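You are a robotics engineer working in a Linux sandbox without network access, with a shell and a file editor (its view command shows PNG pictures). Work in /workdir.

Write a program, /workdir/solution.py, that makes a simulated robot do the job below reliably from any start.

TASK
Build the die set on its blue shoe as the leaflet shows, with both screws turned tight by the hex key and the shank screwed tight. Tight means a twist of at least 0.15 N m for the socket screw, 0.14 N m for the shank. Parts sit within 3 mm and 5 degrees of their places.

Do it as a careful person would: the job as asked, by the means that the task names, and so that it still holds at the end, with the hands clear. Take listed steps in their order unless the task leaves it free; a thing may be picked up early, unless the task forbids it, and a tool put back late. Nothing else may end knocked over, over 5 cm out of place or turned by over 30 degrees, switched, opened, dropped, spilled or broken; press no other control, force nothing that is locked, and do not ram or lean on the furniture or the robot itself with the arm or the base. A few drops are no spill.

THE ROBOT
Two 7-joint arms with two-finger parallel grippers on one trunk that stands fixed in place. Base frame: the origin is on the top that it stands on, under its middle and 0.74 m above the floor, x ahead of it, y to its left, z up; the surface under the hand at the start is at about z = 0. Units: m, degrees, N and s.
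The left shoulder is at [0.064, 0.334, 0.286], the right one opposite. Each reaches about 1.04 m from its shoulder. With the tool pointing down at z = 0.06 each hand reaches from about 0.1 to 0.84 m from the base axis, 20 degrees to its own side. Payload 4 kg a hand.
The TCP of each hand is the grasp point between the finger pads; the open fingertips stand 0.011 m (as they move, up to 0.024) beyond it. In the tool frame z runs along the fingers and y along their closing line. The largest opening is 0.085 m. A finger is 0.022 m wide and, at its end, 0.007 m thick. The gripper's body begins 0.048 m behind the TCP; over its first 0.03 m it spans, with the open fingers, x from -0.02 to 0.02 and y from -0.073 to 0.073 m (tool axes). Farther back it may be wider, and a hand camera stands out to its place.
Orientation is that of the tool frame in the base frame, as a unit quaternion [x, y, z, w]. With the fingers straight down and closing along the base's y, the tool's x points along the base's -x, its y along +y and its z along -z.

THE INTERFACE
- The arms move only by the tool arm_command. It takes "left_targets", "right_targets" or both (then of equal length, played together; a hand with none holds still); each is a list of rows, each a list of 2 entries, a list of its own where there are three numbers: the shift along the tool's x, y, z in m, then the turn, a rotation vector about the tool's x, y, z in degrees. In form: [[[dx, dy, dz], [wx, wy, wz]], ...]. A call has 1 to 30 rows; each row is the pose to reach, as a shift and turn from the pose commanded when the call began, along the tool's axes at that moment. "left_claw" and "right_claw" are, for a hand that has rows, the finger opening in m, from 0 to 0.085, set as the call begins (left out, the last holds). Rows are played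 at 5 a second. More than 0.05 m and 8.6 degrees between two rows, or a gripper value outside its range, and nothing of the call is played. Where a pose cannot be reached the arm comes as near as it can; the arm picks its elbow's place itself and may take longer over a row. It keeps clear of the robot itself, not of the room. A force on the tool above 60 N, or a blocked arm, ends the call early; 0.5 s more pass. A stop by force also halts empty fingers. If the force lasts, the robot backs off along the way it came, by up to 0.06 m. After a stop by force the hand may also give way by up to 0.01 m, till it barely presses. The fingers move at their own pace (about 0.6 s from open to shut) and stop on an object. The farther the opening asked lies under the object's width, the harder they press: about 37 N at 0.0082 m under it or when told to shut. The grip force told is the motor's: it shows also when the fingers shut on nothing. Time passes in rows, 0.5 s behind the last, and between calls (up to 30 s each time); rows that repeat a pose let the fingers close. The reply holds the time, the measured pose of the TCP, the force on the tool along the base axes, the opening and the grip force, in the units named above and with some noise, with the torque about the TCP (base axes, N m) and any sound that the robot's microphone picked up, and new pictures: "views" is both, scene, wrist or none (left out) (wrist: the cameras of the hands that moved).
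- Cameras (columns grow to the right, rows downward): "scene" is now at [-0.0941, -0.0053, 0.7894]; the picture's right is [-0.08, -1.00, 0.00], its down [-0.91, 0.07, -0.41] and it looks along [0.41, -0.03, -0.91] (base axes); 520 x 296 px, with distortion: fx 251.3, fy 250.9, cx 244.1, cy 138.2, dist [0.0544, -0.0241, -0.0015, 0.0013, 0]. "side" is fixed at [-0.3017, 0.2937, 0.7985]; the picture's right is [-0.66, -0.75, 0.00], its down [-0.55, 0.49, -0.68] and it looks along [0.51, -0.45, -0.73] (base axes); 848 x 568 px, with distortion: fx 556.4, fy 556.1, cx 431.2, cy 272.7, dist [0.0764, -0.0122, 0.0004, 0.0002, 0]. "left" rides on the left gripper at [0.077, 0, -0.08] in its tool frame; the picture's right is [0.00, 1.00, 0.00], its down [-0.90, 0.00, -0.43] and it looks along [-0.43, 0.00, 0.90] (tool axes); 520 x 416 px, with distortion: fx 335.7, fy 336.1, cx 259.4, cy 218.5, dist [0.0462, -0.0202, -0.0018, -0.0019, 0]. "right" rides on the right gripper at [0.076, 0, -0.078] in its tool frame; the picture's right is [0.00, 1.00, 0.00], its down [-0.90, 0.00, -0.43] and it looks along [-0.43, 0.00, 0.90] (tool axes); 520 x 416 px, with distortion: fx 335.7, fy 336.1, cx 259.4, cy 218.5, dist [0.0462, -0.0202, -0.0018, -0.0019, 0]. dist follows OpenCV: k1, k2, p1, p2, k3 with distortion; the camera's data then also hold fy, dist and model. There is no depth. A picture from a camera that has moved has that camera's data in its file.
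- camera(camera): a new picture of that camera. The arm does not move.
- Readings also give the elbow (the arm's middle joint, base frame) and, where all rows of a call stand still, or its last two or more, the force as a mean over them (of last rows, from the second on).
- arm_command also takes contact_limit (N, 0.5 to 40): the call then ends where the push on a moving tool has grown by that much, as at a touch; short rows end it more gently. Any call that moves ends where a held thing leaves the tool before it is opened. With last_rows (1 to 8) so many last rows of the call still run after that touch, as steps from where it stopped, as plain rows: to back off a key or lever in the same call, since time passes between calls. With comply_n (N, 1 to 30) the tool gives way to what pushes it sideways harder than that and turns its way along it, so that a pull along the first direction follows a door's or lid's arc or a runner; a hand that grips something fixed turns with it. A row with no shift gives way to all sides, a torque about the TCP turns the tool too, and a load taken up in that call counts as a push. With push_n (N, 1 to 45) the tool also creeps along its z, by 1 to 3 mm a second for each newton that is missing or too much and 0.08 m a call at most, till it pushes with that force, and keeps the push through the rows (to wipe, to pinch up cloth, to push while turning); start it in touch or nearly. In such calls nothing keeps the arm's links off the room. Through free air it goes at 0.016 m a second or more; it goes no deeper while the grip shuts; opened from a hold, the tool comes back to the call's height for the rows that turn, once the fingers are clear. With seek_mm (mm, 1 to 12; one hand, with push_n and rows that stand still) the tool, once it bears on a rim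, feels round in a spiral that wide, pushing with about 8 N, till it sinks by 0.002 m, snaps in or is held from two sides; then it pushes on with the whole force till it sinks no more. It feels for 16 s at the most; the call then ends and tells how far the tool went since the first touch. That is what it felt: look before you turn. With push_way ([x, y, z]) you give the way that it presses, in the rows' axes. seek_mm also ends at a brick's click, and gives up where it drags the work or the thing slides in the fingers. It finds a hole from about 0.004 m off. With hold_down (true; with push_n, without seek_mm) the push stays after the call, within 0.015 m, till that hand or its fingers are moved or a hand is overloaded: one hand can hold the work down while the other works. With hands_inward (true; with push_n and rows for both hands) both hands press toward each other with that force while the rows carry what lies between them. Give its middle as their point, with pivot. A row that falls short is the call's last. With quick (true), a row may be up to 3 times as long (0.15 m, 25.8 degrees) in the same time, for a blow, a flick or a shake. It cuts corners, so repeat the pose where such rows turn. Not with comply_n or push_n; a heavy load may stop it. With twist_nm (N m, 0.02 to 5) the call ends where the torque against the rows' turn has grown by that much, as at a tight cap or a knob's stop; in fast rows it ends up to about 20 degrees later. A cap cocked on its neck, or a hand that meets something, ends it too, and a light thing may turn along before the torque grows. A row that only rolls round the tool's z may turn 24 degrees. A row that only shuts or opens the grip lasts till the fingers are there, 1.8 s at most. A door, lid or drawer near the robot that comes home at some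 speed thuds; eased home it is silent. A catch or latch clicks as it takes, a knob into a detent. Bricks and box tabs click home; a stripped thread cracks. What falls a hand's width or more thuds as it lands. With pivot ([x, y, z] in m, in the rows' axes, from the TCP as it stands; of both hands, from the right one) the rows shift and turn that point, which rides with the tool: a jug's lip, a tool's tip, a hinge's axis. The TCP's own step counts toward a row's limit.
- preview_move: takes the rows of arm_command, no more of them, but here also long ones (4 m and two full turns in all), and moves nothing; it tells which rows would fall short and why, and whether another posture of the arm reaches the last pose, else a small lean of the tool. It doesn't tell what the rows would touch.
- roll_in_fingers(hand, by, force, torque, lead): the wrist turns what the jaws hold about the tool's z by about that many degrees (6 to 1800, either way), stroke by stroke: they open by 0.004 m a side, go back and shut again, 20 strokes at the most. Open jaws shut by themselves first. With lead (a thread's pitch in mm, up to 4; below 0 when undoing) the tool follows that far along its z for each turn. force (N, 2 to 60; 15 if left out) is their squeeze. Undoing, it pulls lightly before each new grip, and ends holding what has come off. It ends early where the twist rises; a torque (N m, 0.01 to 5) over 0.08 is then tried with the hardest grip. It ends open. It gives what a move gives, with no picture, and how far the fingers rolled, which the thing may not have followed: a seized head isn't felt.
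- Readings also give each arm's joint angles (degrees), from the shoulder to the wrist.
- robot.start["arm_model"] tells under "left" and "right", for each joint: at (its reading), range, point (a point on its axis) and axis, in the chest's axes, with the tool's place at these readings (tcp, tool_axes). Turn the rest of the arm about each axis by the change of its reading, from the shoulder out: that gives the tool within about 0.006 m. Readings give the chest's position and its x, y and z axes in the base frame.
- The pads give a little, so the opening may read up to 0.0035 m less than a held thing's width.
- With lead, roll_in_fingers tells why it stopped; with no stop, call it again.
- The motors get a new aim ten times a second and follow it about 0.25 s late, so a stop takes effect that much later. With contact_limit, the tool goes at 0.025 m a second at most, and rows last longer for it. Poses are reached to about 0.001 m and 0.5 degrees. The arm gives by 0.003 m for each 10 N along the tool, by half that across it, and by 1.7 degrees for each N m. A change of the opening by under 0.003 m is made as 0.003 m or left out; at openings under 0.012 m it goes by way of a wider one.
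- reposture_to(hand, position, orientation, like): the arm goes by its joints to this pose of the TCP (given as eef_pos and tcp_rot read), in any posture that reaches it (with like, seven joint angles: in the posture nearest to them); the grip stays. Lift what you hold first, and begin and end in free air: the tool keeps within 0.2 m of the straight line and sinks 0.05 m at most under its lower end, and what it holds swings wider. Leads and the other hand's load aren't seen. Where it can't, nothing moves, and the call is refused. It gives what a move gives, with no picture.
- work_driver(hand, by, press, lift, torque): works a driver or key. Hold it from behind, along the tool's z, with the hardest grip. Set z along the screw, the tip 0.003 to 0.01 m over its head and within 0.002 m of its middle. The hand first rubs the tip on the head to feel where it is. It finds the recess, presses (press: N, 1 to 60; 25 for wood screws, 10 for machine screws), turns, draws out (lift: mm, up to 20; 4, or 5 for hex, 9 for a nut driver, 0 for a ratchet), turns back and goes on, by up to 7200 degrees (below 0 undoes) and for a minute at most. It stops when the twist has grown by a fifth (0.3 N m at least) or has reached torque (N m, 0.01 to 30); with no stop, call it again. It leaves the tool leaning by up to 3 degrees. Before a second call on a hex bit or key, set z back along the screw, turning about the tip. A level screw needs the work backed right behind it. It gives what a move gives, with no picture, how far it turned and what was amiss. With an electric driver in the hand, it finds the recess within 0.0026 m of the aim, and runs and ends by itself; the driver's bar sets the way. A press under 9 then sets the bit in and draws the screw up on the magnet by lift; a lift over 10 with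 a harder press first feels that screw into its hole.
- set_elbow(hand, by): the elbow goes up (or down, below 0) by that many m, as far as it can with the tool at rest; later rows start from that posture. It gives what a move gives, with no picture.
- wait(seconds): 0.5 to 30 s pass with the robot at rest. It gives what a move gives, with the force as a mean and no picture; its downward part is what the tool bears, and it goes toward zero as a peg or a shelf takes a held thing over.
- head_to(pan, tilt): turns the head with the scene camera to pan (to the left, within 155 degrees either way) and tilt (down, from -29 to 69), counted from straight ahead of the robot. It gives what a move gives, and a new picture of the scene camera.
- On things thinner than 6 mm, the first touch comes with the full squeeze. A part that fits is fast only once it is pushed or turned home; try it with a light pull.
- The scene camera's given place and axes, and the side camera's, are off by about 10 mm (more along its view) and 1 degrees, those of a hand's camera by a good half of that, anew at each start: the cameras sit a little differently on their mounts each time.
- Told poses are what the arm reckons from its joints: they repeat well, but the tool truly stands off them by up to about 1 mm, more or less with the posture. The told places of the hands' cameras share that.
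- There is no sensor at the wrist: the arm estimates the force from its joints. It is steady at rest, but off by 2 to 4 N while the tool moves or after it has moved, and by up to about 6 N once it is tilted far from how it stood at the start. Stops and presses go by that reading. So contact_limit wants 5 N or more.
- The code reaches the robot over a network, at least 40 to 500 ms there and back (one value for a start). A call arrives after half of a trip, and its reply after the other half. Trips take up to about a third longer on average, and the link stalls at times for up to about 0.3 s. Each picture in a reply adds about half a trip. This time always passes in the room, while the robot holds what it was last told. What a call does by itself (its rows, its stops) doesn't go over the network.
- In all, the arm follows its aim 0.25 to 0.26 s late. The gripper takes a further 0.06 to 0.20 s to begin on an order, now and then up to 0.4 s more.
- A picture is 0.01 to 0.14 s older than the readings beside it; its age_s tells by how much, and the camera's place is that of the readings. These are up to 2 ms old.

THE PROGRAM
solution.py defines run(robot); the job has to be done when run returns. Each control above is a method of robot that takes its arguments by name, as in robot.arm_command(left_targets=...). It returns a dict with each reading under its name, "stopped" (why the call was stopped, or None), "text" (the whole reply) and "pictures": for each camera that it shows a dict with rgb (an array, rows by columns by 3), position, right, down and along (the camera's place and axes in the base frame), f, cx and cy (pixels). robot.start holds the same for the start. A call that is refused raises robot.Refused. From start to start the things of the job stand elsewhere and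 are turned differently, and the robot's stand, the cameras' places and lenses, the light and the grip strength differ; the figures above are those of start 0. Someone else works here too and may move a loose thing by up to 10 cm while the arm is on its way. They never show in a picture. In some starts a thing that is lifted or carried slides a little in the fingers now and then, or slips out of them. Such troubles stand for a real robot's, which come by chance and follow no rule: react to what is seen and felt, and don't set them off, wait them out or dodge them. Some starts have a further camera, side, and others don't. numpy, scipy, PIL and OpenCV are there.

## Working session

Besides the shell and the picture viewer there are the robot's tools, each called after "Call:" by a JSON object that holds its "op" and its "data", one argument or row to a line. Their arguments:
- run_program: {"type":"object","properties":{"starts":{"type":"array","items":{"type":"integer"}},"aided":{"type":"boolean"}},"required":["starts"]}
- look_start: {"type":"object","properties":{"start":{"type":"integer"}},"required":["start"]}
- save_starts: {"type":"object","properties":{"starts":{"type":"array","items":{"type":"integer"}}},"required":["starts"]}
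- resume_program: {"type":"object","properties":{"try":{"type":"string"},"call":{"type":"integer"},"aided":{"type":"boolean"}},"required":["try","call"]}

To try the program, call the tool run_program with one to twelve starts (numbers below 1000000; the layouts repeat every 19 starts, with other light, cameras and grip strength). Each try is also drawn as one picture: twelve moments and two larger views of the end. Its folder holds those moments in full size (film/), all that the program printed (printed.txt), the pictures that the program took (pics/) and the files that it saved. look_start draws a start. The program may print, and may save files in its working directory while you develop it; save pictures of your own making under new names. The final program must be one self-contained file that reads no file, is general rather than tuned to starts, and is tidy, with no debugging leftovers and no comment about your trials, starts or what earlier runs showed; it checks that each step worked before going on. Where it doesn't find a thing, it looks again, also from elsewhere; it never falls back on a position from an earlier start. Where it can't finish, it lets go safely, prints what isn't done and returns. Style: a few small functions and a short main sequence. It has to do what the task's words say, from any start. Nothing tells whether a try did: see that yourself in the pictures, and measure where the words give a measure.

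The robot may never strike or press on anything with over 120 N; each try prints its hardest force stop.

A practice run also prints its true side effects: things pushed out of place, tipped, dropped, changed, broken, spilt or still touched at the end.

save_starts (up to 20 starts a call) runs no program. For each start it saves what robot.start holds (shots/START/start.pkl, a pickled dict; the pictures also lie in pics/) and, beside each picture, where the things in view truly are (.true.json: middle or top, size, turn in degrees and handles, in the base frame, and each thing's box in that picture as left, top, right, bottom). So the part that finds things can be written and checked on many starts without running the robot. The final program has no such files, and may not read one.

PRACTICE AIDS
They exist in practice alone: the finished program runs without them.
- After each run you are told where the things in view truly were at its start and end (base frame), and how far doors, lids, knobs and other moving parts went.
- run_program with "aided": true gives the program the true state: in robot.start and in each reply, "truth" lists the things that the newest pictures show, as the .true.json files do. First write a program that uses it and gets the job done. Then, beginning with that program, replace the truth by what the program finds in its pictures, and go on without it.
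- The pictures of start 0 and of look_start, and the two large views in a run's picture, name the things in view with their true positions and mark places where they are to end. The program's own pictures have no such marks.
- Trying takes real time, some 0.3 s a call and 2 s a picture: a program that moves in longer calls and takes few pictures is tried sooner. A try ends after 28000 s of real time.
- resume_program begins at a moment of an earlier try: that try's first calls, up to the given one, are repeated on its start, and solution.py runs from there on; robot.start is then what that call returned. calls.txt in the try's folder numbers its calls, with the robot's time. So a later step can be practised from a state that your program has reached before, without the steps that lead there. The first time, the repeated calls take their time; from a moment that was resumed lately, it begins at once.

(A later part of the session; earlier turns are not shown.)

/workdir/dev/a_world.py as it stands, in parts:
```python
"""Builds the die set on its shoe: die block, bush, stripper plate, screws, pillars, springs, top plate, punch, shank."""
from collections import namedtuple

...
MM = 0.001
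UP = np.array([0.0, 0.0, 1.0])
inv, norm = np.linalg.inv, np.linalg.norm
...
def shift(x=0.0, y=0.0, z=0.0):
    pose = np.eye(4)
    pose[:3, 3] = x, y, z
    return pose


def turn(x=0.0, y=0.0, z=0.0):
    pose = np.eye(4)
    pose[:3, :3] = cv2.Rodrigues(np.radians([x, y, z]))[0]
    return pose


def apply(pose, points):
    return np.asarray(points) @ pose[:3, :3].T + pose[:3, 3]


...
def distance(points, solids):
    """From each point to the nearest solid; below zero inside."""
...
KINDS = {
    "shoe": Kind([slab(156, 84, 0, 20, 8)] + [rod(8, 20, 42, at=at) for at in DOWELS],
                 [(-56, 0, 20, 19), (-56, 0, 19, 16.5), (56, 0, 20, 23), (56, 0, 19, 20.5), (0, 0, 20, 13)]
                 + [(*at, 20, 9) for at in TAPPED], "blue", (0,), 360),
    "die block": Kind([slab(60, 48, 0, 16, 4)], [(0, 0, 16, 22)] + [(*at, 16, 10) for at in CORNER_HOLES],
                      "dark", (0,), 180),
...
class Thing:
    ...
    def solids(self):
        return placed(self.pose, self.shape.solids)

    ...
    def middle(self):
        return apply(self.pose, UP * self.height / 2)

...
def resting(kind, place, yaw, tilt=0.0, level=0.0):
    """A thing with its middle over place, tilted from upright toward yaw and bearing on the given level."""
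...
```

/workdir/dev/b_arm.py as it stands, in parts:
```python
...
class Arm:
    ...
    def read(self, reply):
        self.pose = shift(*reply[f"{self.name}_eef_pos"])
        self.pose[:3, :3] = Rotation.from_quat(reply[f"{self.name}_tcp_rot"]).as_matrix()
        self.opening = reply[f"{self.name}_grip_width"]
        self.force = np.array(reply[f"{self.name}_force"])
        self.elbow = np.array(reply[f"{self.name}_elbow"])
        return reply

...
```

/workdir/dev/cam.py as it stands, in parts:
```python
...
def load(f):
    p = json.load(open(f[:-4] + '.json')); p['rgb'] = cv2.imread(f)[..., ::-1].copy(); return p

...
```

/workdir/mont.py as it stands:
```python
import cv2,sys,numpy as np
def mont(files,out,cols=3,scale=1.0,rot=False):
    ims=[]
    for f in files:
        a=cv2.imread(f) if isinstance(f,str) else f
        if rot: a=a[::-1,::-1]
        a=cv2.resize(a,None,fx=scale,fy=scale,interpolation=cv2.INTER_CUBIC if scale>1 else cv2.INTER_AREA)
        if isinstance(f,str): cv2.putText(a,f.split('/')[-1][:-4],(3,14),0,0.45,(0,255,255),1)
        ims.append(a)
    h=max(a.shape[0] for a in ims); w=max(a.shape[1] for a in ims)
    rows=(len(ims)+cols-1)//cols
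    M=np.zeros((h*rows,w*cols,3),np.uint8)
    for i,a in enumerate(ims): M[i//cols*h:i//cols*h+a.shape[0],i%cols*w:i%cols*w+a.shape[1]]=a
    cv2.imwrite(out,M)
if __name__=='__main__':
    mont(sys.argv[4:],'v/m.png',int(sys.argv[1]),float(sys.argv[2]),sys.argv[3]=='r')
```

Call:
{"op": "run_program", "data": {
  "starts": [19,20,21,22,23,24,25,26,27,28,29,30],
  "aided": true
}}

```text
start 19: the program ran to its end; ended at 96 s after 78 calls; force stops 0; side effects: none; picture: runs/009_start19/film.png
truly, at the start (base frame, m): thin pillar middle [0.245, -0.309, 0.056], turned -90.0 degrees; thick pillar middle [0.245, -0.349, 0.056], turned -90.0 degrees; die block middle [0.079, -0.192, 0.008], turned 99.0 degrees; die bush middle [0.136, 0.149, 0.008], turned 154.0 degrees; stripper plate middle [0.072, 0.224, 0.006], turned -122.0 degrees; die spring middle [0.478, 0.131, 0.025], turned -79.0 degrees; die spring middle [0.364, -0.039, 0.025], turned -108.0 degrees; top plate middle [0.24, 0.028, 0.01], turned -167.0 degrees; punch middle [0.171, -0.19, 0.028], turned -22.0 degrees; socket screw middle [0.198, -0.371, 0.005], turned -64.0 degrees; socket screw middle [0.302, -0.476, 0.005], turned 0.0 degrees; shank middle [0.403, -0.236, 0.016], turned 128.0 degrees; hex key middle [0.36, -0.421, 0.063], turned -90.0 degrees; leaflet middle [0.591, -0.153, 0.133], turned -86.0 degrees; carton middle [0.641, -0.515, 0.025], turned -89.0 degrees; paste tin middle [0.641, -0.622, 0.023], turned -93.0 degrees
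truly, at the end (base frame, m): thin pillar middle [0.245, -0.309, 0.056], turned -90.0 degrees; thick pillar middle [0.245, -0.349, 0.056], turned -90.0 degrees; die block middle [0.079, -0.192, 0.008], turned 99.0 degrees; die bush middle [0.136, 0.149, 0.008], turned 154.0 degrees; stripper plate middle [0.072, 0.224, 0.006], turned -122.0 degrees; die spring middle [0.478, 0.131, 0.025], turned -79.0 degrees; die spring middle [0.364, -0.039, 0.025], turned -108.0 degrees; top plate middle [0.24, 0.028, 0.01], turned -167.0 degrees; punch middle [0.171, -0.19, 0.028], turned -22.0 degrees; socket screw middle [0.198, -0.371, 0.005], turned -64.0 degrees; socket screw middle [0.302, -0.476, 0.005], turned 0.0 degrees; shank middle [0.403, -0.236, 0.016], turned 128.0 degrees; hex key middle [0.36, -0.421, 0.063], turned -90.0 degrees

start 20: the program ran to its end; ended at 81 s after 59 calls; force stops 0; side effects: none; picture: runs/009_start20/film.png
truly, at the start (base frame, m): thin pillar middle [0.096, -0.038, 0.056], turned -135.0 degrees; thick pillar middle [0.068, -0.066, 0.056], turned -135.0 degrees; die block middle [0.422, 0.13, 0.008], turned 126.0 degrees; die bush middle [0.365, 0.068, 0.008], turned -43.0 degrees; stripper plate middle [0.287, 0.374, 0.006], turned -54.0 degrees; die spring middle [0.485, 0.23, 0.025], turned -168.0 degrees; die spring middle [0.161, 0.257, 0.025], turned 140.0 degrees; top plate middle [0.359, 0.215, 0.01], turned -136.0 degrees; punch middle [0.326, 0.032, 0.028], turned -5.0 degrees; socket screw middle [0.083, -0.118, 0.005], turned 155.0 degrees; socket screw middle [-0.033, -0.125, 0.005], turned 131.0 degrees; shank middle [0.21, -0.169, 0.016], turned -1.0 degrees; leaflet middle [0.411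, -0.228, 0.133], turned -139.0 degrees; die shoe middle [0.23, 0.053, 0.021], turned -135.0 degrees; hex key middle [0.098, -0.199, 0.063], turned -135.0 degrees; tool oil spray can middle [0.805, 0.112, 0.1], turned -138.0 degrees
truly, at the end (base frame, m): thin pillar middle [0.096, -0.038, 0.056], turned -135.0 degrees; thick pillar middle [0.068, -0.066, 0.056], turned -135.0 degrees; die block middle [0.422, 0.13, 0.008], turned 126.0 degrees; die bush middle [0.365, 0.068, 0.008], turned -43.0 degrees; stripper plate middle [0.287, 0.374, 0.006], turned -54.0 degrees; die spring middle [0.485, 0.23, 0.025], turned -168.0 degrees; die spring middle [0.161, 0.257, 0.025], turned 140.0 degrees; top plate middle [0.359, 0.215, 0.01], turned -136.0 degrees; punch middle [0.326, 0.032, 0.028], turned -5.0 degrees; socket screw middle [0.083, -0.118, 0.005], turned 155.0 degrees; socket screw middle [-0.033, -0.125, 0.005], turned 131.0 degrees; shank middle [0.21, -0.169, 0.016], turned -1.0 degrees; leaflet middle [0.411, -0.228, 0.133], turned -139.0 degrees; hex key middle [0.098, -0.199, 0.063], turned -135.0 degrees; carton middle [0.231, -0.464, 0.025], turned -134.0 degrees; die shoe middle [0.23, 0.053, 0.021], turned -135.0 degrees

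start 21: the program ran to its end; ended at 95 s after 79 calls; force stops 0; side effects: none; picture: runs/009_start21/film.png
truly, at the start (base frame, m): thin pillar middle [0.295, -0.159, 0.056], turned -90.0 degrees; thick pillar middle [0.295, -0.199, 0.056], turned -90.0 degrees; die block middle [0.453, 0.023, 0.008], turned -36.0 degrees; die bush middle [0.2, -0.097, 0.008], turned 77.0 degrees; stripper plate middle [0.121, -0.027, 0.006], turned -52.0 degrees; die spring middle [0.289, 0.14, 0.025], turned -159.0 degrees; die spring middle [0.45, 0.113, 0.025], turned 84.0 degrees; top plate middle [0.24, 0.284, 0.01], turned -83.0 degrees; punch middle [0.212, -0.054, 0.028], turned 124.0 degrees; socket screw middle [0.195, -0.228, 0.005], turned 174.0 degrees; socket screw middle [0.222, -0.174, 0.005], turned -8.0 degrees; shank middle [0.443, -0.092, 0.016], turned -24.0 degrees; hex key middle [0.41, -0.271, 0.063], turned -90.0 degrees; leaflet middle [0.654, -0.024, 0.133], turned -92.0 degrees; die shoe middle [0.325, 0.0, 0.021], turned -90.0 degrees; carton middle [0.691, -0.365, 0.025], turned -89.0 degrees
truly, at the end (base frame, m): thin pillar middle [0.295, -0.159, 0.056], turned -90.0 degrees; thick pillar middle [0.295, -0.199, 0.056], turned -90.0 degrees; die block middle [0.453, 0.023, 0.008], turned -36.0 degrees; die bush middle [0.2, -0.097, 0.008], turned 77.0 degrees; stripper plate middle [0.121, -0.027, 0.006], turned -52.0 degrees; die spring middle [0.289, 0.14, 0.025], turned -159.0 degrees; die spring middle [0.45, 0.113, 0.025], turned 84.0 degrees; top plate middle [0.24, 0.284, 0.01], turned -83.0 degrees; punch middle [0.212, -0.054, 0.028], turned 124.0 degrees; socket screw middle [0.195, -0.228,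 0.005], turned 174.0 degrees; socket screw middle [0.222, -0.174, 0.005], turned -8.0 degrees; shank middle [0.443, -0.092, 0.016], turned -24.0 degrees

start 22: the program ran to its end; ended at 89 s after 75 calls; force stops 0; side effects: none; picture: runs/009_start22/film.png
truly, at the start (base frame, m): thin pillar middle [0.295, -0.209, 0.056], turned -90.0 degrees; thick pillar middle [0.295, -0.249, 0.056], turned -90.0 degrees; die block middle [0.163, -0.105, 0.008], turned -176.0 degrees; die bush middle [0.165, 0.058, 0.008], turned -171.0 degrees; stripper plate middle [0.296, 0.291, 0.006], turned -139.0 degrees; die spring middle [0.311, 0.094, 0.025], turned -112.0 degrees; die spring middle [0.471, -0.108, 0.025], turned 28.0 degrees; top plate middle [0.429, 0.061, 0.01], turned -87.0 degrees; punch middle [0.352, -0.206, 0.028], turned -129.0 degrees; socket screw middle [0.166, -0.213, 0.005], turned 117.0 degrees; socket screw middle [0.198, -0.286, 0.005], turned -123.0 degrees; shank middle [0.488, -0.194, 0.016], turned -107.0 degrees; hex key middle [0.41, -0.321, 0.063], turned -90.0 degrees; leaflet middle [0.647, 0.005, 0.133], turned -86.0 degrees; carton middle [0.691, -0.415, 0.025], turned -89.0 degrees; paste tin middle [0.691, -0.522, 0.023], turned -93.0 degrees
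truly, at the end (base frame, m): thin pillar middle [0.295, -0.209, 0.056], turned -90.0 degrees; thick pillar middle [0.295, -0.249, 0.056], turned -90.0 degrees; die block middle [0.163, -0.105, 0.008], turned -176.0 degrees; die bush middle [0.165, 0.058, 0.008], turned -171.0 degrees; stripper plate middle [0.296, 0.291, 0.006], turned -139.0 degrees; die spring middle [0.311, 0.094, 0.025], turned -112.0 degrees; die spring middle [0.471, -0.108, 0.025], turned 28.0 degrees; top plate middle [0.429, 0.061, 0.01], turned -87.0 degrees; punch middle [0.352, -0.206, 0.028], turned -129.0 degrees; socket screw middle [0.166, -0.213, 0.005], turned 117.0 degrees; socket screw middle [0.198, -0.286, 0.005], turned -123.0 degrees; shank middle [0.488, -0.194, 0.016], turned -107.0 degrees

start 23: the program ran to its end; ended at 114 s after 79 calls; force stops 0; side effects: none; picture: runs/009_start23/film.png
truly, at the start (base frame, m): thin pillar middle [0.295, -0.159, 0.056], turned -90.0 degrees; thick pillar middle [0.295, -0.199, 0.056], turned -90.0 degrees; die block middle [0.235, 0.316, 0.008], turned -128.0 degrees; die bush middle [0.206, -0.013, 0.008], turned -71.0 degrees; stripper plate middle [0.351, 0.245, 0.006], turned -168.0 degrees; die spring middle [0.057, 0.076, 0.025], turned -131.0 degrees; die spring middle [0.266, 0.234, 0.025], turned -163.0 degrees; top plate middle [0.457, 0.262, 0.01], turned -100.0 degrees; punch middle [0.25, -0.147, 0.007], turned -68.0 degrees; socket screw middle [0.351, -0.248, 0.005], turned 6.0 degrees; socket screw middle [0.263, -0.245, 0.005], turned -16.0 degrees; shank middle [0.429, -0.061, 0.016], turned 173.0 degrees; hex key middle [0.41, -0.271, 0.063], turned -90.0 degrees; leaflet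 middle [0.633, 0.027, 0.133], turned -89.0 degrees; carton middle [0.691, -0.365, 0.025], turned -89.0 degrees; die shoe middle [0.325, 0.0, 0.021], turned -90.0 degrees
truly, at the end (base frame, m): thin pillar middle [0.295, -0.159, 0.056], turned -90.0 degrees; thick pillar middle [0.295, -0.199, 0.056], turned -90.0 degrees; die block middle [0.235, 0.316, 0.008], turned -128.0 degrees; die bush middle [0.206, -0.013, 0.008], turned -71.0 degrees; stripper plate middle [0.351, 0.245, 0.006], turned -168.0 degrees; die spring middle [0.057, 0.076, 0.025], turned -131.0 degrees; die spring middle [0.266, 0.234, 0.025], turned -163.0 degrees; top plate middle [0.457, 0.262, 0.01], turned -100.0 degrees; punch middle [0.25, -0.147, 0.007], turned -68.0 degrees; socket screw middle [0.351, -0.248, 0.005], turned 6.0 degrees; socket screw middle [0.263, -0.245, 0.005], turned -16.0 degrees; shank middle [0.429, -0.061, 0.016], turned 173.0 degrees

start 24: the program ran to its end; ended at 114 s after 80 calls; force stops 0; side effects: none; picture: runs/009_start24/film.png
truly, at the start (base frame, m): thin pillar middle [0.295, -0.159, 0.056], turned -90.0 degrees; thick pillar middle [0.295, -0.199, 0.056], turned -90.0 degrees; die block middle [0.306, 0.382, 0.008], turned 59.0 degrees; die bush middle [0.261, 0.191, 0.008], turned 71.0 degrees; stripper plate middle [0.099, 0.019, 0.006], turned -164.0 degrees; die spring middle [0.282, 0.309, 0.025], turned 98.0 degrees; die spring middle [0.287, 0.132, 0.025], turned -15.0 degrees; top plate middle [0.514, 0.306, 0.01], turned 129.0 degrees; punch middle [0.356, -0.178, 0.028], turned 43.0 degrees; socket screw middle [0.432, -0.366, 0.005], turned 54.0 degrees; socket screw middle [0.335, -0.232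, 0.005], turned -57.0 degrees; shank middle [0.422, -0.021, 0.016], turned -19.0 degrees; hex key middle [0.41, -0.271, 0.063], turned -90.0 degrees; die shoe middle [0.325, 0.0, 0.021], turned -90.0 degrees; leaflet middle [0.654, -0.034, 0.133], turned -87.0 degrees; carton middle [0.691, -0.365, 0.025], turned -89.0 degrees
truly, at the end (base frame, m): thin pillar middle [0.295, -0.159, 0.056], turned -90.0 degrees; thick pillar middle [0.295, -0.199, 0.056], turned -90.0 degrees; die block middle [0.306, 0.382, 0.008], turned 59.0 degrees; die bush middle [0.261, 0.191, 0.008], turned 71.0 degrees; stripper plate middle [0.099, 0.019, 0.006], turned -164.0 degrees; die spring middle [0.282, 0.309, 0.025], turned 98.0 degrees; die spring middle [0.287, 0.132, 0.025], turned -15.0 degrees; top plate middle [0.514, 0.306, 0.01], turned 129.0 degrees; punch middle [0.356, -0.178, 0.028], turned 43.0 degrees; socket screw middle [0.432, -0.366, 0.005], turned 54.0 degrees; socket screw middle [0.335, -0.232, 0.005], turned -57.0 degrees; shank middle [0.422, -0.021, 0.016], turned -19.0 degrees

start 25: the program ran to its end; ended at 103 s after 79 calls; force stops 0; side effects: none; picture: runs/009_start25/film.png
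truly, at the start (base frame, m): thin pillar middle [0.295, -0.159, 0.056], turned -90.0 degrees; thick pillar middle [0.295, -0.199, 0.056], turned -90.0 degrees; die block middle [0.264, 0.298, 0.008], turned 22.0 degrees; die bush middle [0.206, 0.185, 0.008], turned 5.0 degrees; stripper plate middle [0.349, 0.202, 0.006], turned 39.0 degrees; die spring middle [0.206, 0.115, 0.025], turned -36.0 degrees; die spring middle [0.483, 0.182, 0.025], turned 147.0 degrees; top plate middle [0.438, 0.068, 0.01], turned 98.0 degrees; punch middle [0.329, -0.17, 0.028], turned 141.0 degrees; socket screw middle [0.228, -0.169, 0.005], turned 88.0 degrees; socket screw middle [0.148, -0.262, 0.005], turned 122.0 degrees; shank middle [0.455, -0.176, 0.018], turned 174.0 degrees; hex key middle [0.41, -0.271, 0.063], turned -90.0 degrees; tool oil spray can middle [0.691, 0.448, 0.1], turned -93.0 degrees; leaflet middle [0.631, -0.016, 0.133], turned -86.0 degrees; die shoe middle [0.325, 0.0, 0.021], turned -90.0 degrees
truly, at the end (base frame, m): thin pillar middle [0.295, -0.159, 0.056], turned -90.0 degrees; thick pillar middle [0.295, -0.199, 0.056], turned -90.0 degrees; die block middle [0.264, 0.298, 0.008], turned 22.0 degrees; die bush middle [0.206, 0.185, 0.008], turned 5.0 degrees; stripper plate middle [0.349, 0.202, 0.006], turned 39.0 degrees; die spring middle [0.206, 0.115, 0.025], turned -36.0 degrees; die spring middle [0.483, 0.182, 0.025], turned 147.0 degrees; top plate middle [0.438, 0.068, 0.01], turned 98.0 degrees; punch middle [0.329, -0.17, 0.028], turned 141.0 degrees; socket screw middle [0.228, -0.169, 0.005], turned 88.0 degrees; socket screw middle [0.148, -0.262, 0.005], turned 122.0 degrees; shank middle [0.455, -0.176, 0.018], turned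 174.0 degrees

start 26: the program ran to its end; ended at 114 s after 77 calls; force stops 0; side effects: none; picture: runs/009_start26/film.png
truly, at the start (base frame, m): thin pillar middle [0.295, -0.259, 0.056], turned -90.0 degrees; thick pillar middle [0.295, -0.299, 0.056], turned -90.0 degrees; die block middle [0.362, 0.285, 0.008], turned 71.0 degrees; die bush middle [0.21, -0.088, 0.008], turned 81.0 degrees; stripper plate middle [0.474, 0.176, 0.006], turned 129.0 degrees; die spring middle [0.5, -0.023, 0.025], turned -76.0 degrees; die spring middle [0.187, 0.162, 0.025], turned -41.0 degrees; top plate middle [0.343, 0.111, 0.01], turned -66.0 degrees; punch middle [0.416, -0.051, 0.028], turned 94.0 degrees; socket screw middle [0.351, -0.394, 0.005], turned -101.0 degrees; socket screw middle [0.182, -0.304, 0.005], turned 83.0 degrees; shank middle [0.426, -0.165, 0.016], turned 134.0 degrees; hex key middle [0.41, -0.371, 0.063], turned -90.0 degrees; leaflet middle [0.645, -0.121, 0.133], turned -93.0 degrees; die shoe middle [0.325, -0.1, 0.021], turned -90.0 degrees; carton middle [0.691, -0.465, 0.025], turned -89.0 degrees
truly, at the end (base frame, m): thin pillar middle [0.295, -0.259, 0.056], turned -90.0 degrees; thick pillar middle [0.295, -0.299, 0.056], turned -90.0 degrees; die block middle [0.362, 0.285, 0.008], turned 71.0 degrees; die bush middle [0.21, -0.088, 0.008], turned 81.0 degrees; stripper plate middle [0.474, 0.176, 0.006], turned 129.0 degrees; die spring middle [0.5, -0.023, 0.025], turned -76.0 degrees; die spring middle [0.187, 0.162, 0.025], turned -41.0 degrees; top plate middle [0.343, 0.111, 0.01], turned -66.0 degrees; punch middle [0.416, -0.051, 0.028], turned 94.0 degrees; socket screw middle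 [0.351, -0.394, 0.005], turned -101.0 degrees; socket screw middle [0.182, -0.304, 0.005], turned 83.0 degrees; shank middle [0.426, -0.165, 0.016], turned 134.0 degrees; hex key middle [0.41, -0.371, 0.063], turned -90.0 degrees

start 27: the program ran to its end; ended at 103 s after 78 calls; force stops 0; side effects: none; picture: runs/009_start27/film.png
truly, at the start (base frame, m): thin pillar middle [0.295, -0.059, 0.056], turned -90.0 degrees; thick pillar middle [0.295, -0.099, 0.056], turned -90.0 degrees; die block middle [0.243, 0.231, 0.008], turned 74.0 degrees; die bush middle [0.248, 0.363, 0.008], turned -46.0 degrees; stripper plate middle [0.527, 0.308, 0.006], turned 60.0 degrees; die spring middle [0.481, 0.116, 0.025], turned 48.0 degrees; die spring middle [0.187, 0.299, 0.025], turned 5.0 degrees; top plate middle [0.357, 0.306, 0.01], turned 103.0 degrees; punch middle [0.429, 0.033, 0.028], turned 91.0 degrees; socket screw middle [0.202, -0.058, 0.005], turned 155.0 degrees; socket screw middle [0.206, -0.224, 0.005], turned 163.0 degrees; shank middle [0.45, -0.013, 0.016], turned -171.0 degrees; hex key middle [0.41, -0.171, 0.063], turned -90.0 degrees; die shoe middle [0.325, 0.1, 0.021], turned -90.0 degrees; leaflet middle [0.652, 0.028, 0.133], turned -85.0 degrees; tool oil spray can middle [0.691, 0.548, 0.1], turned -93.0 degrees
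truly, at the end (base frame, m): thin pillar middle [0.295, -0.059, 0.056], turned -90.0 degrees; thick pillar middle [0.295, -0.099, 0.056], turned -90.0 degrees; die block middle [0.243, 0.231, 0.008], turned 74.0 degrees; die bush middle [0.248, 0.363, 0.008], turned -46.0 degrees; stripper plate middle [0.527, 0.308, 0.006], turned 60.0 degrees; die spring middle [0.481, 0.116, 0.025], turned 48.0 degrees; die spring middle [0.187, 0.299, 0.025], turned 5.0 degrees; top plate middle [0.357, 0.306, 0.01], turned 103.0 degrees; punch middle [0.429, 0.033, 0.028], turned 91.0 degrees; socket screw middle [0.202, -0.058, 0.005], turned 155.0 degrees; socket screw middle [0.206, -0.224, 0.005], turned 163.0 degrees; shank middle [0.45, -0.013, 0.016], turned -171.0 degrees

start 28: the program ran to its end; ended at 96 s after 78 calls; force stops 0; side effects: none; picture: runs/009_start28/film.png
truly, at the start (base frame, m): thin pillar middle [0.245, -0.209, 0.056], turned -90.0 degrees; thick pillar middle [0.245, -0.249, 0.056], turned -90.0 degrees; die block middle [0.226, 0.253, 0.008], turned 129.0 degrees; die bush middle [0.306, -0.178, 0.008], turned -106.0 degrees; stripper plate middle [0.399, 0.069, 0.006], turned 10.0 degrees; die spring middle [0.464, -0.194, 0.025], turned 24.0 degrees; die spring middle [0.282, 0.138, 0.025], turned 46.0 degrees; top plate middle [0.407, 0.287, 0.01], turned 54.0 degrees; punch middle [0.4, -0.14, 0.028], turned 35.0 degrees; socket screw middle [0.276, -0.351, 0.005], turned -21.0 degrees; socket screw middle [0.178, -0.181, 0.005], turned -158.0 degrees; shank middle [0.463, -0.059, 0.016], turned 51.0 degrees; leaflet middle [0.609, 0.006, 0.133], turned -91.0 degrees; hex key middle [0.36, -0.321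, 0.063], turned -90.0 degrees; paste tin middle [0.641, -0.522, 0.023], turned -93.0 degrees; die shoe middle [0.275, -0.05, 0.021], turned -90.0 degrees
truly, at the end (base frame, m): thin pillar middle [0.245, -0.209, 0.056], turned -90.0 degrees; thick pillar middle [0.245, -0.249, 0.056], turned -90.0 degrees; die block middle [0.226, 0.253, 0.008], turned 129.0 degrees; die bush middle [0.306, -0.178, 0.008], turned -106.0 degrees; stripper plate middle [0.399, 0.069, 0.006], turned 10.0 degrees; die spring middle [0.464, -0.194, 0.025], turned 24.0 degrees; die spring middle [0.282, 0.138, 0.025], turned 46.0 degrees; top plate middle [0.407, 0.287, 0.01], turned 54.0 degrees; punch middle [0.4, -0.14, 0.028], turned 35.0 degrees; socket screw middle [0.276, -0.351, 0.005], turned -21.0 degrees; socket screw middle [0.178, -0.181, 0.005], turned -158.0 degrees; shank middle [0.463, -0.059, 0.016], turned 51.0 degrees

start 29: the program ran to its end; ended at 104 s after 80 calls; force stops 0; side effects: none; picture: runs/009_start29/film.png
truly, at the start (base frame, m): thin pillar middle [0.295, -0.109, 0.056], turned -90.0 degrees; thick pillar middle [0.295, -0.149, 0.056], turned -90.0 degrees; die block middle [0.464, 0.124, 0.008], turned -145.0 degrees; die bush middle [0.393, 0.263, 0.008], turned 157.0 degrees; stripper plate middle [0.316, 0.191, 0.006], turned -176.0 degrees; die spring middle [0.446, 0.219, 0.025], turned 174.0 degrees; die spring middle [0.438, 0.324, 0.025], turned -168.0 degrees; top plate middle [0.382, 0.441, 0.01], turned -105.0 degrees; punch middle [0.163, -0.119, 0.028], turned -120.0 degrees; socket screw middle [0.347, -0.213, 0.005], turned -51.0 degrees; socket screw middle [0.228, -0.177, 0.005],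 turned 53.0 degrees; shank middle [0.488, -0.125, 0.016], turned -16.0 degrees; hex key middle [0.41, -0.221, 0.063], turned -90.0 degrees; die shoe middle [0.325, 0.05, 0.021], turned -90.0 degrees; leaflet middle [0.636, 0.14, 0.133], turned -92.0 degrees; tool oil spray can middle [0.691, 0.498, 0.1], turned -93.0 degrees
truly, at the end (base frame, m): thin pillar middle [0.295, -0.109, 0.056], turned -90.0 degrees; thick pillar middle [0.295, -0.149, 0.056], turned -90.0 degrees; die block middle [0.464, 0.124, 0.008], turned -145.0 degrees; die bush middle [0.393, 0.263, 0.008], turned 157.0 degrees; stripper plate middle [0.316, 0.191, 0.006], turned -176.0 degrees; die spring middle [0.446, 0.219, 0.025], turned 174.0 degrees; die spring middle [0.438, 0.324, 0.025], turned -168.0 degrees; top plate middle [0.382, 0.441, 0.01], turned -105.0 degrees; punch middle [0.163, -0.119, 0.028], turned -120.0 degrees; socket screw middle [0.347, -0.213, 0.005], turned -51.0 degrees; socket screw middle [0.228, -0.177, 0.005], turned 53.0 degrees; shank middle [0.488, -0.125, 0.016], turned -16.0 degrees

start 30: the program ran to its end; ended at 120 s after 79 calls; force stops 0; side effects: none; picture: runs/009_start30/film.png
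truly, at the start (base frame, m): thin pillar middle [0.295, -0.059, 0.056], turned -90.0 degrees; thick pillar middle [0.295, -0.099, 0.056], turned -90.0 degrees; die block middle [0.221, 0.124, 0.008], turned 29.0 degrees; die bush middle [0.251, 0.003, 0.008], turned -64.0 degrees; stripper plate middle [0.319, 0.32, 0.006], turned -71.0 degrees; die spring middle [0.136, 0.403, 0.025], turned 127.0 degrees; die spring middle [0.305, 0.234, 0.025], turned -23.0 degrees; top plate middle [0.447, 0.356, 0.01], turned -55.0 degrees; punch middle [0.393, 0.199, 0.028], turned 55.0 degrees; socket screw middle [0.185, -0.218, 0.005], turned -2.0 degrees; socket screw middle [0.214, -0.114, 0.005], turned 86.0 degrees; shank middle [0.472, 0.001, 0.016], turned 111.0 degrees; hex key middle [0.41, -0.171, 0.063], turned -90.0 degrees; leaflet middle [0.649, 0.027, 0.133], turned -97.0 degrees; die shoe middle [0.325, 0.1, 0.021], turned -90.0 degrees; carton middle [0.691, -0.265, 0.025], turned -89.0 degrees
truly, at the end (base frame, m): thin pillar middle [0.295, -0.059, 0.056], turned -90.0 degrees; thick pillar middle [0.295, -0.099, 0.056], turned -90.0 degrees; die block middle [0.221, 0.124, 0.008], turned 29.0 degrees; die bush middle [0.251, 0.003, 0.008], turned -64.0 degrees; stripper plate middle [0.319, 0.32, 0.006], turned -71.0 degrees; die spring middle [0.136, 0.403, 0.025], turned 127.0 degrees; die spring middle [0.305, 0.234, 0.025], turned -23.0 degrees; top plate middle [0.447, 0.356, 0.01], turned -55.0 degrees; punch middle [0.393, 0.199, 0.028], turned 55.0 degrees; socket screw middle [0.185, -0.218, 0.005], turned -2.0 degrees; socket screw middle [0.214, -0.114, 0.005], turned 86.0 degrees; shank middle [0.472, 0.001, 0.016], turned 111.0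 degrees
```

```bash
cd /workdir; cat > dev/c_eyes.py <<'EOF'
# ---------------------------------------------------------------- pictures

class View:
    """A picture, the place of its camera, and the solids that stood in the way."""

    def __init__(self, picture, blockers, mount=np.zeros(6)):
        self.rgb, self.blockers = picture["rgb"], blockers
        self.lens = np.array([[picture["f"], 0, picture["cx"]], [0, picture.get("fy", picture["f"]), picture["cy"]], UP])
        self.distortion = np.array(picture.get("dist", np.zeros(5)), float)
        self.told = shift(*picture["position"])
        self.told[:3, :3] = Rotation.from_matrix(np.c_[picture["right"], picture["down"], picture["along"]]).as_matrix()
        self.correct(mount)

    def correct(self, mount):
        self.pose = self.told @ shift(*mount[:3]) @ turn(*mount[3:])
        self.place = self.pose[:3, 3]

    def pixels(self, points):
        own = (points - self.place) @ self.pose[:3, :3]
        x, y = np.moveaxis(np.clip(own[..., :2] / np.maximum(own[..., 2:], MM), -1.6, 1.6), -1, 0)
        k1, k2, p1, p2, _ = self.distortion
        r = x * x + y * y
        gain = 1 + k1 * r + k2 * r * r + 2 * p1 * y + 2 * p2 * x
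        return np.stack([x * gain + p2 * r, y * gain + p1 * r], -1) * np.diag(self.lens)[:2] + self.lens[:2, 2]

    def rays(self, pixels):
        flat = cv2.undistortPoints(np.reshape(pixels, (-1, 1, 2)).astype(float), self.lens, self.distortion)[:, 0]
        return np.c_[flat, np.ones(len(flat))]

    def ground(self, rays):
        ways = rays @ self.pose[:3, :3].T
        return self.place - ways * self.place[2] / np.minimum(ways[:, 2:], -0.05)


def sample(image, pixels):
    return cv2.remap(image, np.float32(pixels), None, cv2.INTER_LINEAR)


def calibrate(views):
    """How a hand's camera truly sits on its mount: its views must then agree on the grain of the bench top."""
    sift = cv2.SIFT_create(1500, contrastThreshold=0.008, enable_precise_upscale=True)
    found = [sift.detectAndCompute(cv2.cvtColor(view.rgb, cv2.COLOR_RGB2GRAY), None) for view in views]
    rays = [view.rays([spot.pt for spot in spots]) for view, (spots, _) in zip(views, found)]
    pairs = []
    for i, j in combinations(range(len(views)), 2):
        matches = cv2.BFMatcher().knnMatch(found[i][1], found[j][1], k=2)
        one, two = np.reshape([(a.queryIdx, a.trainIdx) for a, b in matches if a.distance < 0.8 * b.distance],
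                              (-1, 2)).astype(int).T
        near = norm(views[i].ground(rays[i][one]) - views[j].ground(rays[j][two]), axis=1) < 0.03
        pairs.append((views[i], rays[i][one[near]], views[j], rays[j][two[near]]))

    def gaps(mount):
        for view in views:
            view.correct(mount)
        return np.concatenate([(a.ground(one) - b.ground(two))[:, :2].ravel() for a, one, b, two in pairs])

    mount = np.zeros(6)
    for scale in (0.004, 0.001, 0.0004):
        mount = least_squares(gaps, mount, loss="cauchy", f_scale=scale, x_scale=[1, 1, 1, 200, 200, 200]).x
    gaps(mount)
    return mount
EOF
sed -i 's/^from collections import namedtuple/from collections import namedtuple\nfrom itertools import combinations, product/' dev/a_world.py
cat > dev/lab.py <<'EOF'
"""offline harness: loads the dev parts into one namespace and the survey data"""
import sys, pickle, os, glob, time, json
sys.path[:0]=['/workdir','/workdir/dev']
for part in sorted(glob.glob('/workdir/dev/[a-d]_*.py')): exec(compile(open(part).read(), part, 'exec'))
np.set_printoptions(precision=3, suppress=True, linewidth=200)
NAMES={'die shoe':'shoe','die bush':'bush','die spring':'spring','socket screw':'screw'}
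def true_things(truth):
    out=[]
    for t in truth:
        k=NAMES.get(t['name'],t['name'])
        if k not in KINDS or any(o.kind==k and norm(o.middle[:2]-t['centre'][:2])<0.005 for o in out): continue
        lev={'thin pillar':0.006,'thick pillar':0.006,'hex key':0.005}.get(k,0)
        out.append(resting(k,t['centre'],t['yaw']+(180 if t['tilt'] else 0),t['tilt'],lev))
    if not any(o.kind=='shoe' for o in out):
        t=[t for t in truth if t['name']=='thin pillar'][0]
        out.append(Thing('shoe',shift(*t['centre'][:2])@turn(z=t['yaw'])@shift(-0.159,0.03)))
    return out
class R0:
    def __init__(s,start): s.start=start
def survey(n, run='009'):
    log,truth,start=pickle.load(open(f'/workdir/runs/{run}_start{n}/log.pkl','rb'))
    arms=[Arm(R0(start),h) for h in('left','right')]
    for a in arms: a.opening=0.085
    views={'left':[],'right':[],'scene':[]}
    for name,tag,pic,pose,state in log:
        v=View(pic,[s for a,(p,e) in zip(arms,state) for s in a.solids(p,e)]); v.tag=tag; v.tool=pose; v.name=name; views[name].append(v)
    f=f'/workdir/runs/{run}_start{n}/mount.pkl'
    if not os.path.exists(f): pickle.dump({h:calibrate(views[h]) for h in('left','right')},open(f,'wb'))
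    mounts=pickle.load(open(f,'rb'))
    for h in mounts:
        for v in views[h]: v.correct(mounts[h])
    return views,true_things(truth),truth,start,mounts
EOF
time python3 - <<'EOF'
exec(open('dev/lab.py').read())
for n in range(19,31):
    views,things,truth,start,m=survey(n)
    print(n,len(views['left']),len(views['right']),len(things),m['left']*[1e3,1e3,1e3,1,1,1],m['right']*[1e3,1e3,1e3,1,1,1])
EOF
grep -h -E "none|no spin" runs/009_start*/log.txt | sort | uniq -c; python3 -c "import matplotlib; print(matplotlib.__version__)"; cat runs/009_start23/log.txt | head -30
```

```text
19 12 12 14 [5.689 0.52  4.357 0.3   0.332 0.426] [-4.429 -0.371 -9.164  0.043  0.561 -0.578]
20 12 6 14 [ 0.992 -3.526  3.83   0.518 -0.602 -0.323] [-9.088  2.629 -1.462 -0.399  0.402  0.058]
21 12 12 14 [ 6.49   0.71  -1.813 -0.386  0.001 -0.107] [-2.82  -2.11   1.201 -0.067  0.118  0.418]
22 12 12 14 [-3.971  2.93  -5.507 -0.568  0.599 -0.383] [ 1.423 -0.29   0.557  0.318 -0.101  0.053]
23 12 12 14 [-2.995  0.406 -1.263 -0.213  0.379 -0.732] [ 3.314 -1.494  2.776  0.281  0.151 -0.064]
24 12 12 14 [-3.356 -1.734  2.088  0.394 -0.114 -0.172] [-1.538 -1.011  4.006  0.643  0.339 -0.745]
25 12 12 14 [-5.259  1.004  0.965  0.394 -0.199  0.037] [-2.87   1.831 -3.804 -0.172 -0.553 -0.05 ]
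26 12 10 14 [ 0.277 -1.841  6.219 -0.097 -0.425 -0.739] [-0.619  3.707 10.183 -0.222  0.419  0.29 ]
27 12 12 14 [ 1.979  2.016 -5.486 -0.39   0.542  0.122] [ -6.584  -4.694 -11.311   0.1     0.102   0.284]
28 12 12 14 [-5.071  0.358  4.299 -0.049 -0.255  0.814] [ 3.174 -1.398  6.057 -0.039 -0.593 -0.039]
29 12 12 14 [ 5.012 -1.042 -4.723  0.092  0.158 -0.296] [ 4.613 -2.231  7.411 -0.177 -0.193  0.086]
30 12 12 14 [ 0.179  0.663  0.446 -0.277  0.007 -0.391] [-0.368  1.959 -7.625  0.933 -0.414 -0.145]
     12 none left -85 0.32
      1 none right -30 0.32
      1 none right -30 0.36
      1 none right -60 0.36
     12 none right -85 0.32
      1 none right -85 0.36
      1 none right 40 0.32
      1 none right 40 0.36
      1 none right 5 0.32
      1 none right 5 0.36
elbow [ 0.204 -0.39   0.677] [ 0.202 -0.379  0.679] [ 0.193 -0.32   0.685]
right 70 [ 0.096 -0.396  0.7  ] ((np.float64(10.177874015431192), np.float64(92.85764720513659), np.float64(0.096104926096618), np.float64(77.03045643759538), np.float64(-0.23355284743080007)), array([ 0.085, -0.4  ,  0.7  ]))
elbow [0.173 0.32  0.691] [0.173 0.32  0.691] [0.154 0.285 0.694]
left 70 [0.112 0.392 0.699] ((np.float64(10.24857895878841), np.float64(92.6446146935932), np.float64(0.06719790943312984), np.float64(77.20080509024781), np.float64(-0.1563122391672855)), array([0.086, 0.4  , 0.7  ]))
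left 40 0.36 [ 0.009 -0.011 -0.001]
left 40 0.32 [ 0.002 -0.002  0.   ]
left 5 0.32 [-0.001  0.006 -0.   ]
left 5 0.36 [-0.001  0.007  0.   ]
left -30 0.36 [ 0.013  0.021 -0.001]
left -30 0.32 [ 0.007  0.012 -0.001]
left -60 0.32 [ 0.022  0.012 -0.   ]
left -60 0.36 [ 0.041  0.021 -0.002]
left -85 0.36 [ 0.06   0.002 -0.005]
none left -85 0.32
[ 0.013 -0.005  0.   ]
right 40 0.36 [-0.002 -0.002 -0.   ]
right 40 0.32 [-0.002 -0.003 -0.001]
right 5 0.32 [-0.    -0.012 -0.   ]
right 5 0.36 [-0.002 -0.023 -0.001]
right -30 0.36 [ 0.023 -0.036 -0.002]
right -30 0.32 [ 0.012 -0.019 -0.001]
right -60 0.32 [ 0.032 -0.017 -0.001]
right -60 0.36 [ 0.061 -0.03  -0.006]
right -85 0.36 [ 0.07  -0.001 -0.007]
none right -85 0.32
[0.009 0.004 0.   ]
real	0m40.708s
user	1m13.809s
sys	0m1.601s
Traceback (most recent call last):
  File "<string>", line 1, in <module>
    import matplotlib; print(matplotlib.__version__)
    ^^^^^^^^^^^^^^^^^
ModuleNotFoundError: No module named 'matplotlib'
```

```bash
cd /workdir; cat > t7.py <<'EOF'
exec(open('dev/lab.py').read())
def feats(rgb):
    f=np.log(cv2.GaussianBlur(rgb.astype(np.float32),(0,0),0.8)+12)
    F=np.dstack([f[...,0]-f[...,1],f[...,2]-f[...,1],f.mean(-1)])
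    return F
spots={'shoe':[(-35,25,20),(35,-30,20),(0,30,20)],'top plate':[(-28,8,12),(28,-8,12)],'die block':[(0,18,16),(0,-18,16),(22,0,16)],'stripper plate':[(0,17,12),(0,-17,12),(20,0,12)],
 'bush':[(7.5,0,16),(0,7.5,16),(-7.5,0,16)],'punch':[(0,0,56)],'thin pillar':[(0,0,100)],'thick pillar':[(0,0,100)],'spring':[(13,0,50),(0,13,50),(-13,0,50)],'screw':[(0,0,15),(0,0,30),(0,0,42)],'shank':[(0,0,12)],'hex key':[(20,0,108),(-20,0,108)]}
col={'shoe':(255,0,0),'top plate':(255,150,0),'die block':(0,0,0),'stripper plate':(0,200,200),'bush':(0,160,0),'punch':(255,0,255),'thin pillar':(0,255,0),'thick pillar':(0,255,0),'spring':(0,0,255),'screw':(120,0,120),'shank':(90,90,90),'hex key':(100,100,255)}
A=np.full((800,1500,3),255,np.uint8)
def dot(f,c,r):
    cv2.circle(A,(int(450+f[0]*330),int(620-f[1]*480)),r,c,-1); cv2.circle(A,(int(1300+f[2]*220),int(620-f[1]*480)),r,c,-1)
P=[];rng=np.random.default_rng(0)
for n in range(19,31):
    views,things,truth,start,m=survey(n); meds=[]
    shoe=[t for t in things if t.kind=='shoe'][0]
    for v in views['left']+views['right']:
        F=feats(v.rgb)
        g=apply(shoe.pose,np.c_[rng.uniform(-.45,.4,3000),rng.uniform(-.27,.18,3000),np.zeros(3000)])
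        px=v.pixels(g); ok=(px>3).all(1)&(px<[516,275]).all(1)
        sol=[s for t in things for s in t.solids]+v.blockers
        ray=g[ok,None]+(v.place-g[ok,None])*np.linspace(0,0.7,25)[:,None]
        px=px[ok][distance(ray,sol).min(1)>0.02]
        if len(px)<50: continue
        b=sample(F,px[None])[0]; med=np.median(b,0); meds.append(med)
        for f in b[:60]: dot(f-med,(150,190,220),1)
        for t in things:
            if t.kind=='punch' and not t.upright: continue
            g=apply(t.pose,np.array(spots[t.kind])*MM); px=v.pixels(g)
            for p,q in zip(px,g):
                if (p>3).all() and (p<[516,275]).all() and distance(np.linspace(q,v.place,30)[:20],v.blockers).min()>0.01: P.append((sample(F,p[None,None])[0,0]-med,col[t.kind]))
    print(n,np.mean(meds,0),np.std(meds,0))
for f,c in P: dot(f,c,2)
for k in range(-4,5):
    cv2.putText(A,f'{k/4}',(int(450+k/4*330),790),0,.4,(0,0,0)); cv2.putText(A,f'{k/2}',(int(1300+k/2*220),790),0,.4,(0,0,0)); cv2.putText(A,f'{k/4}',(5,int(620-k/4*480)),0,.4,(0,0,0))
cv2.imwrite('v/m.png',A)
EOF
python3 t7.py
```

```text
19 [ 0.163 -0.257  4.875] [0.014 0.034 0.112]
20 [ 0.184 -0.312  5.036] [0.015 0.031 0.089]
21 [ 0.16  -0.295  4.939] [0.011 0.014 0.071]
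22 [ 0.204 -0.297  4.912] [0.017 0.022 0.08 ]
23 [ 0.152 -0.254  4.979] [0.021 0.014 0.072]
24 [ 0.172 -0.301  4.978] [0.011 0.029 0.054]
25 [ 0.227 -0.33   4.995] [0.023 0.026 0.057]
26 [ 0.17  -0.296  4.962] [0.012 0.024 0.072]
27 [ 0.179 -0.319  4.835] [0.016 0.026 0.135]
28 [ 0.157 -0.311  4.82 ] [0.02  0.036 0.115]
29 [ 0.186 -0.309  4.943] [0.01  0.019 0.058]
30 [ 0.106 -0.182  5.052] [0.021 0.026 0.079]
```

View /workdir/v/m.png

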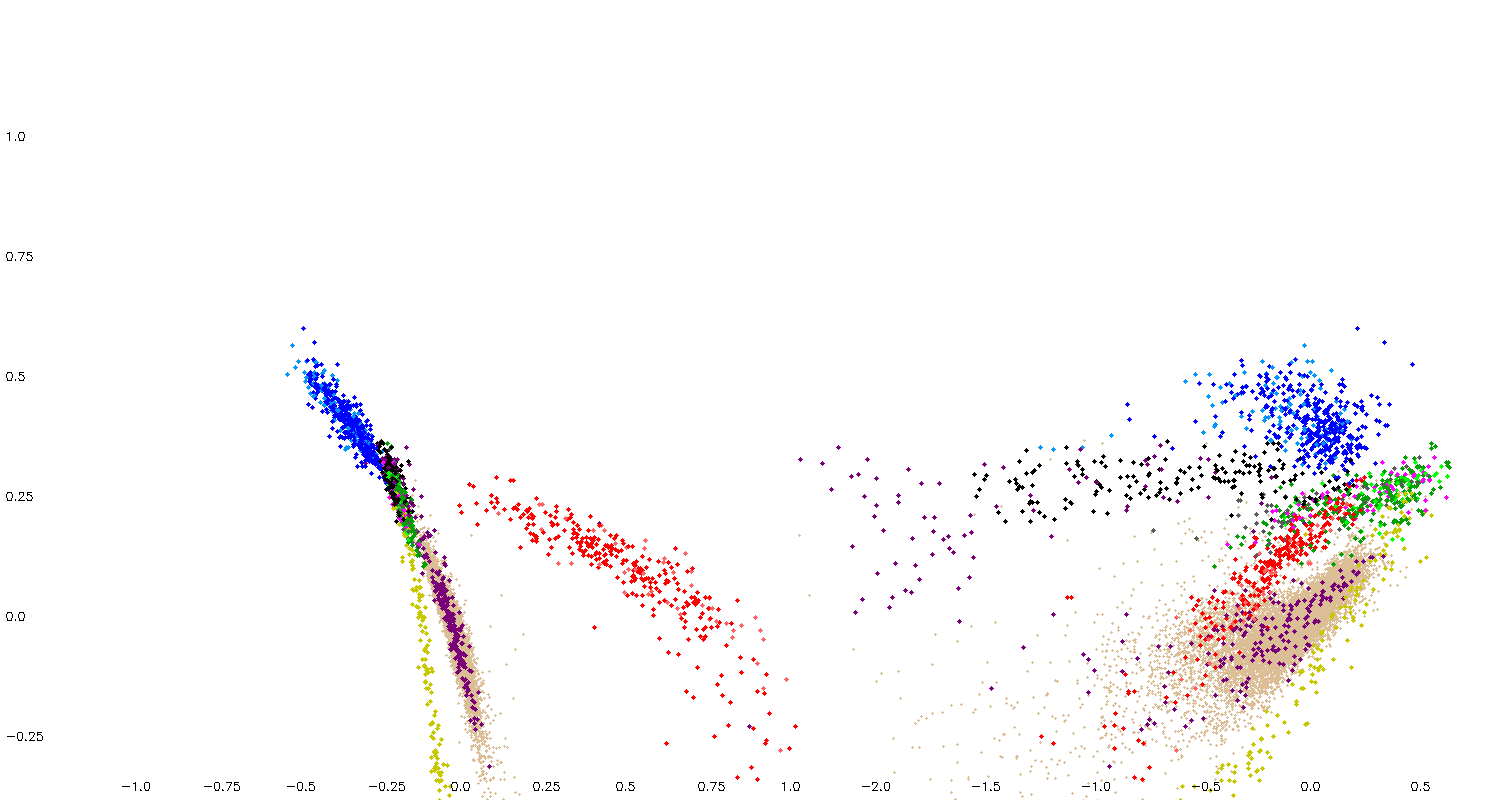

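```bash
cd /workdir; cat >> dev/c_eyes.py <<'EOF'


COLOURS = ["grey", "dark", "blue", "red", "brass"]


def colour_maps(rgb):
    """How much each pixel is of each of the COLOURS (0 to 1), judged against the wood of the bench."""
    r, g, b = cv2.split(np.log(cv2.GaussianBlur(np.float32(rgb), (0, 0), 0.7) + 12))
    tones = np.dstack([r - g, b - g, (r + g + b) / 3])
    wood = tones[(abs(tones[..., 0] - 0.22) < 0.17) & (abs(tones[..., 1] + 0.35) < 0.25) & (tones[..., 2] > 4.3)]
    warm, cool, light = cv2.split(tones - np.median(np.float32([*wood[::7], (0.17, -0.29, 4.9)]), axis=0))
    red = np.clip((warm + 0.5 * cool - 0.09) / 0.1, 0, 1)
    blue = np.clip((-warm - 0.27) / 0.06, 0, 1)
    grey = np.clip((cool - 0.25 * np.clip(light, -0.25, 0.35) - 0.07) / 0.08, 0, 1) * (1 - red)
    dark = np.clip((-light - 0.8) / 0.6, 0, 1) * np.clip((cool + 0.12) / 0.12, 0, 1) * (1 - red)
    brass = np.clip((-warm - np.maximum(0.62 * cool, 0.28 * cool) - 0.04) / 0.04, 0, 1) * (1 - blue)
    return np.dstack([np.maximum(grey, dark) * (1 - blue), dark, blue, red, brass])
EOF
cat > t8.py <<'EOF'
exec(open('dev/lab.py').read())
from mont import mont
ims=[]
for n,h,i in ((19,'right',4),(23,'right',4),(25,'left',7),(30,'left',4),(22,'right',5),(27,'scene',0)):
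    v=survey(n)[0][h][i]; M=colour_maps(v.rgb)
    c=M[...,0:1]*[200,200,200]*(1-M[...,1:2])+M[...,1:2]*[0,140,0]+M[...,2:3]*[255,60,0]+M[...,3:4]*[0,0,255]+M[...,4:5]*[0,220,255]*(1-M[...,0:1]*0.5)
    ims+=[v.rgb[...,::-1].copy(),np.clip(c,0,255).astype(np.uint8)]
mont(ims,'v/m.png',4,0.75)
EOF
python3 t8.py
```

```text
(no output)
```

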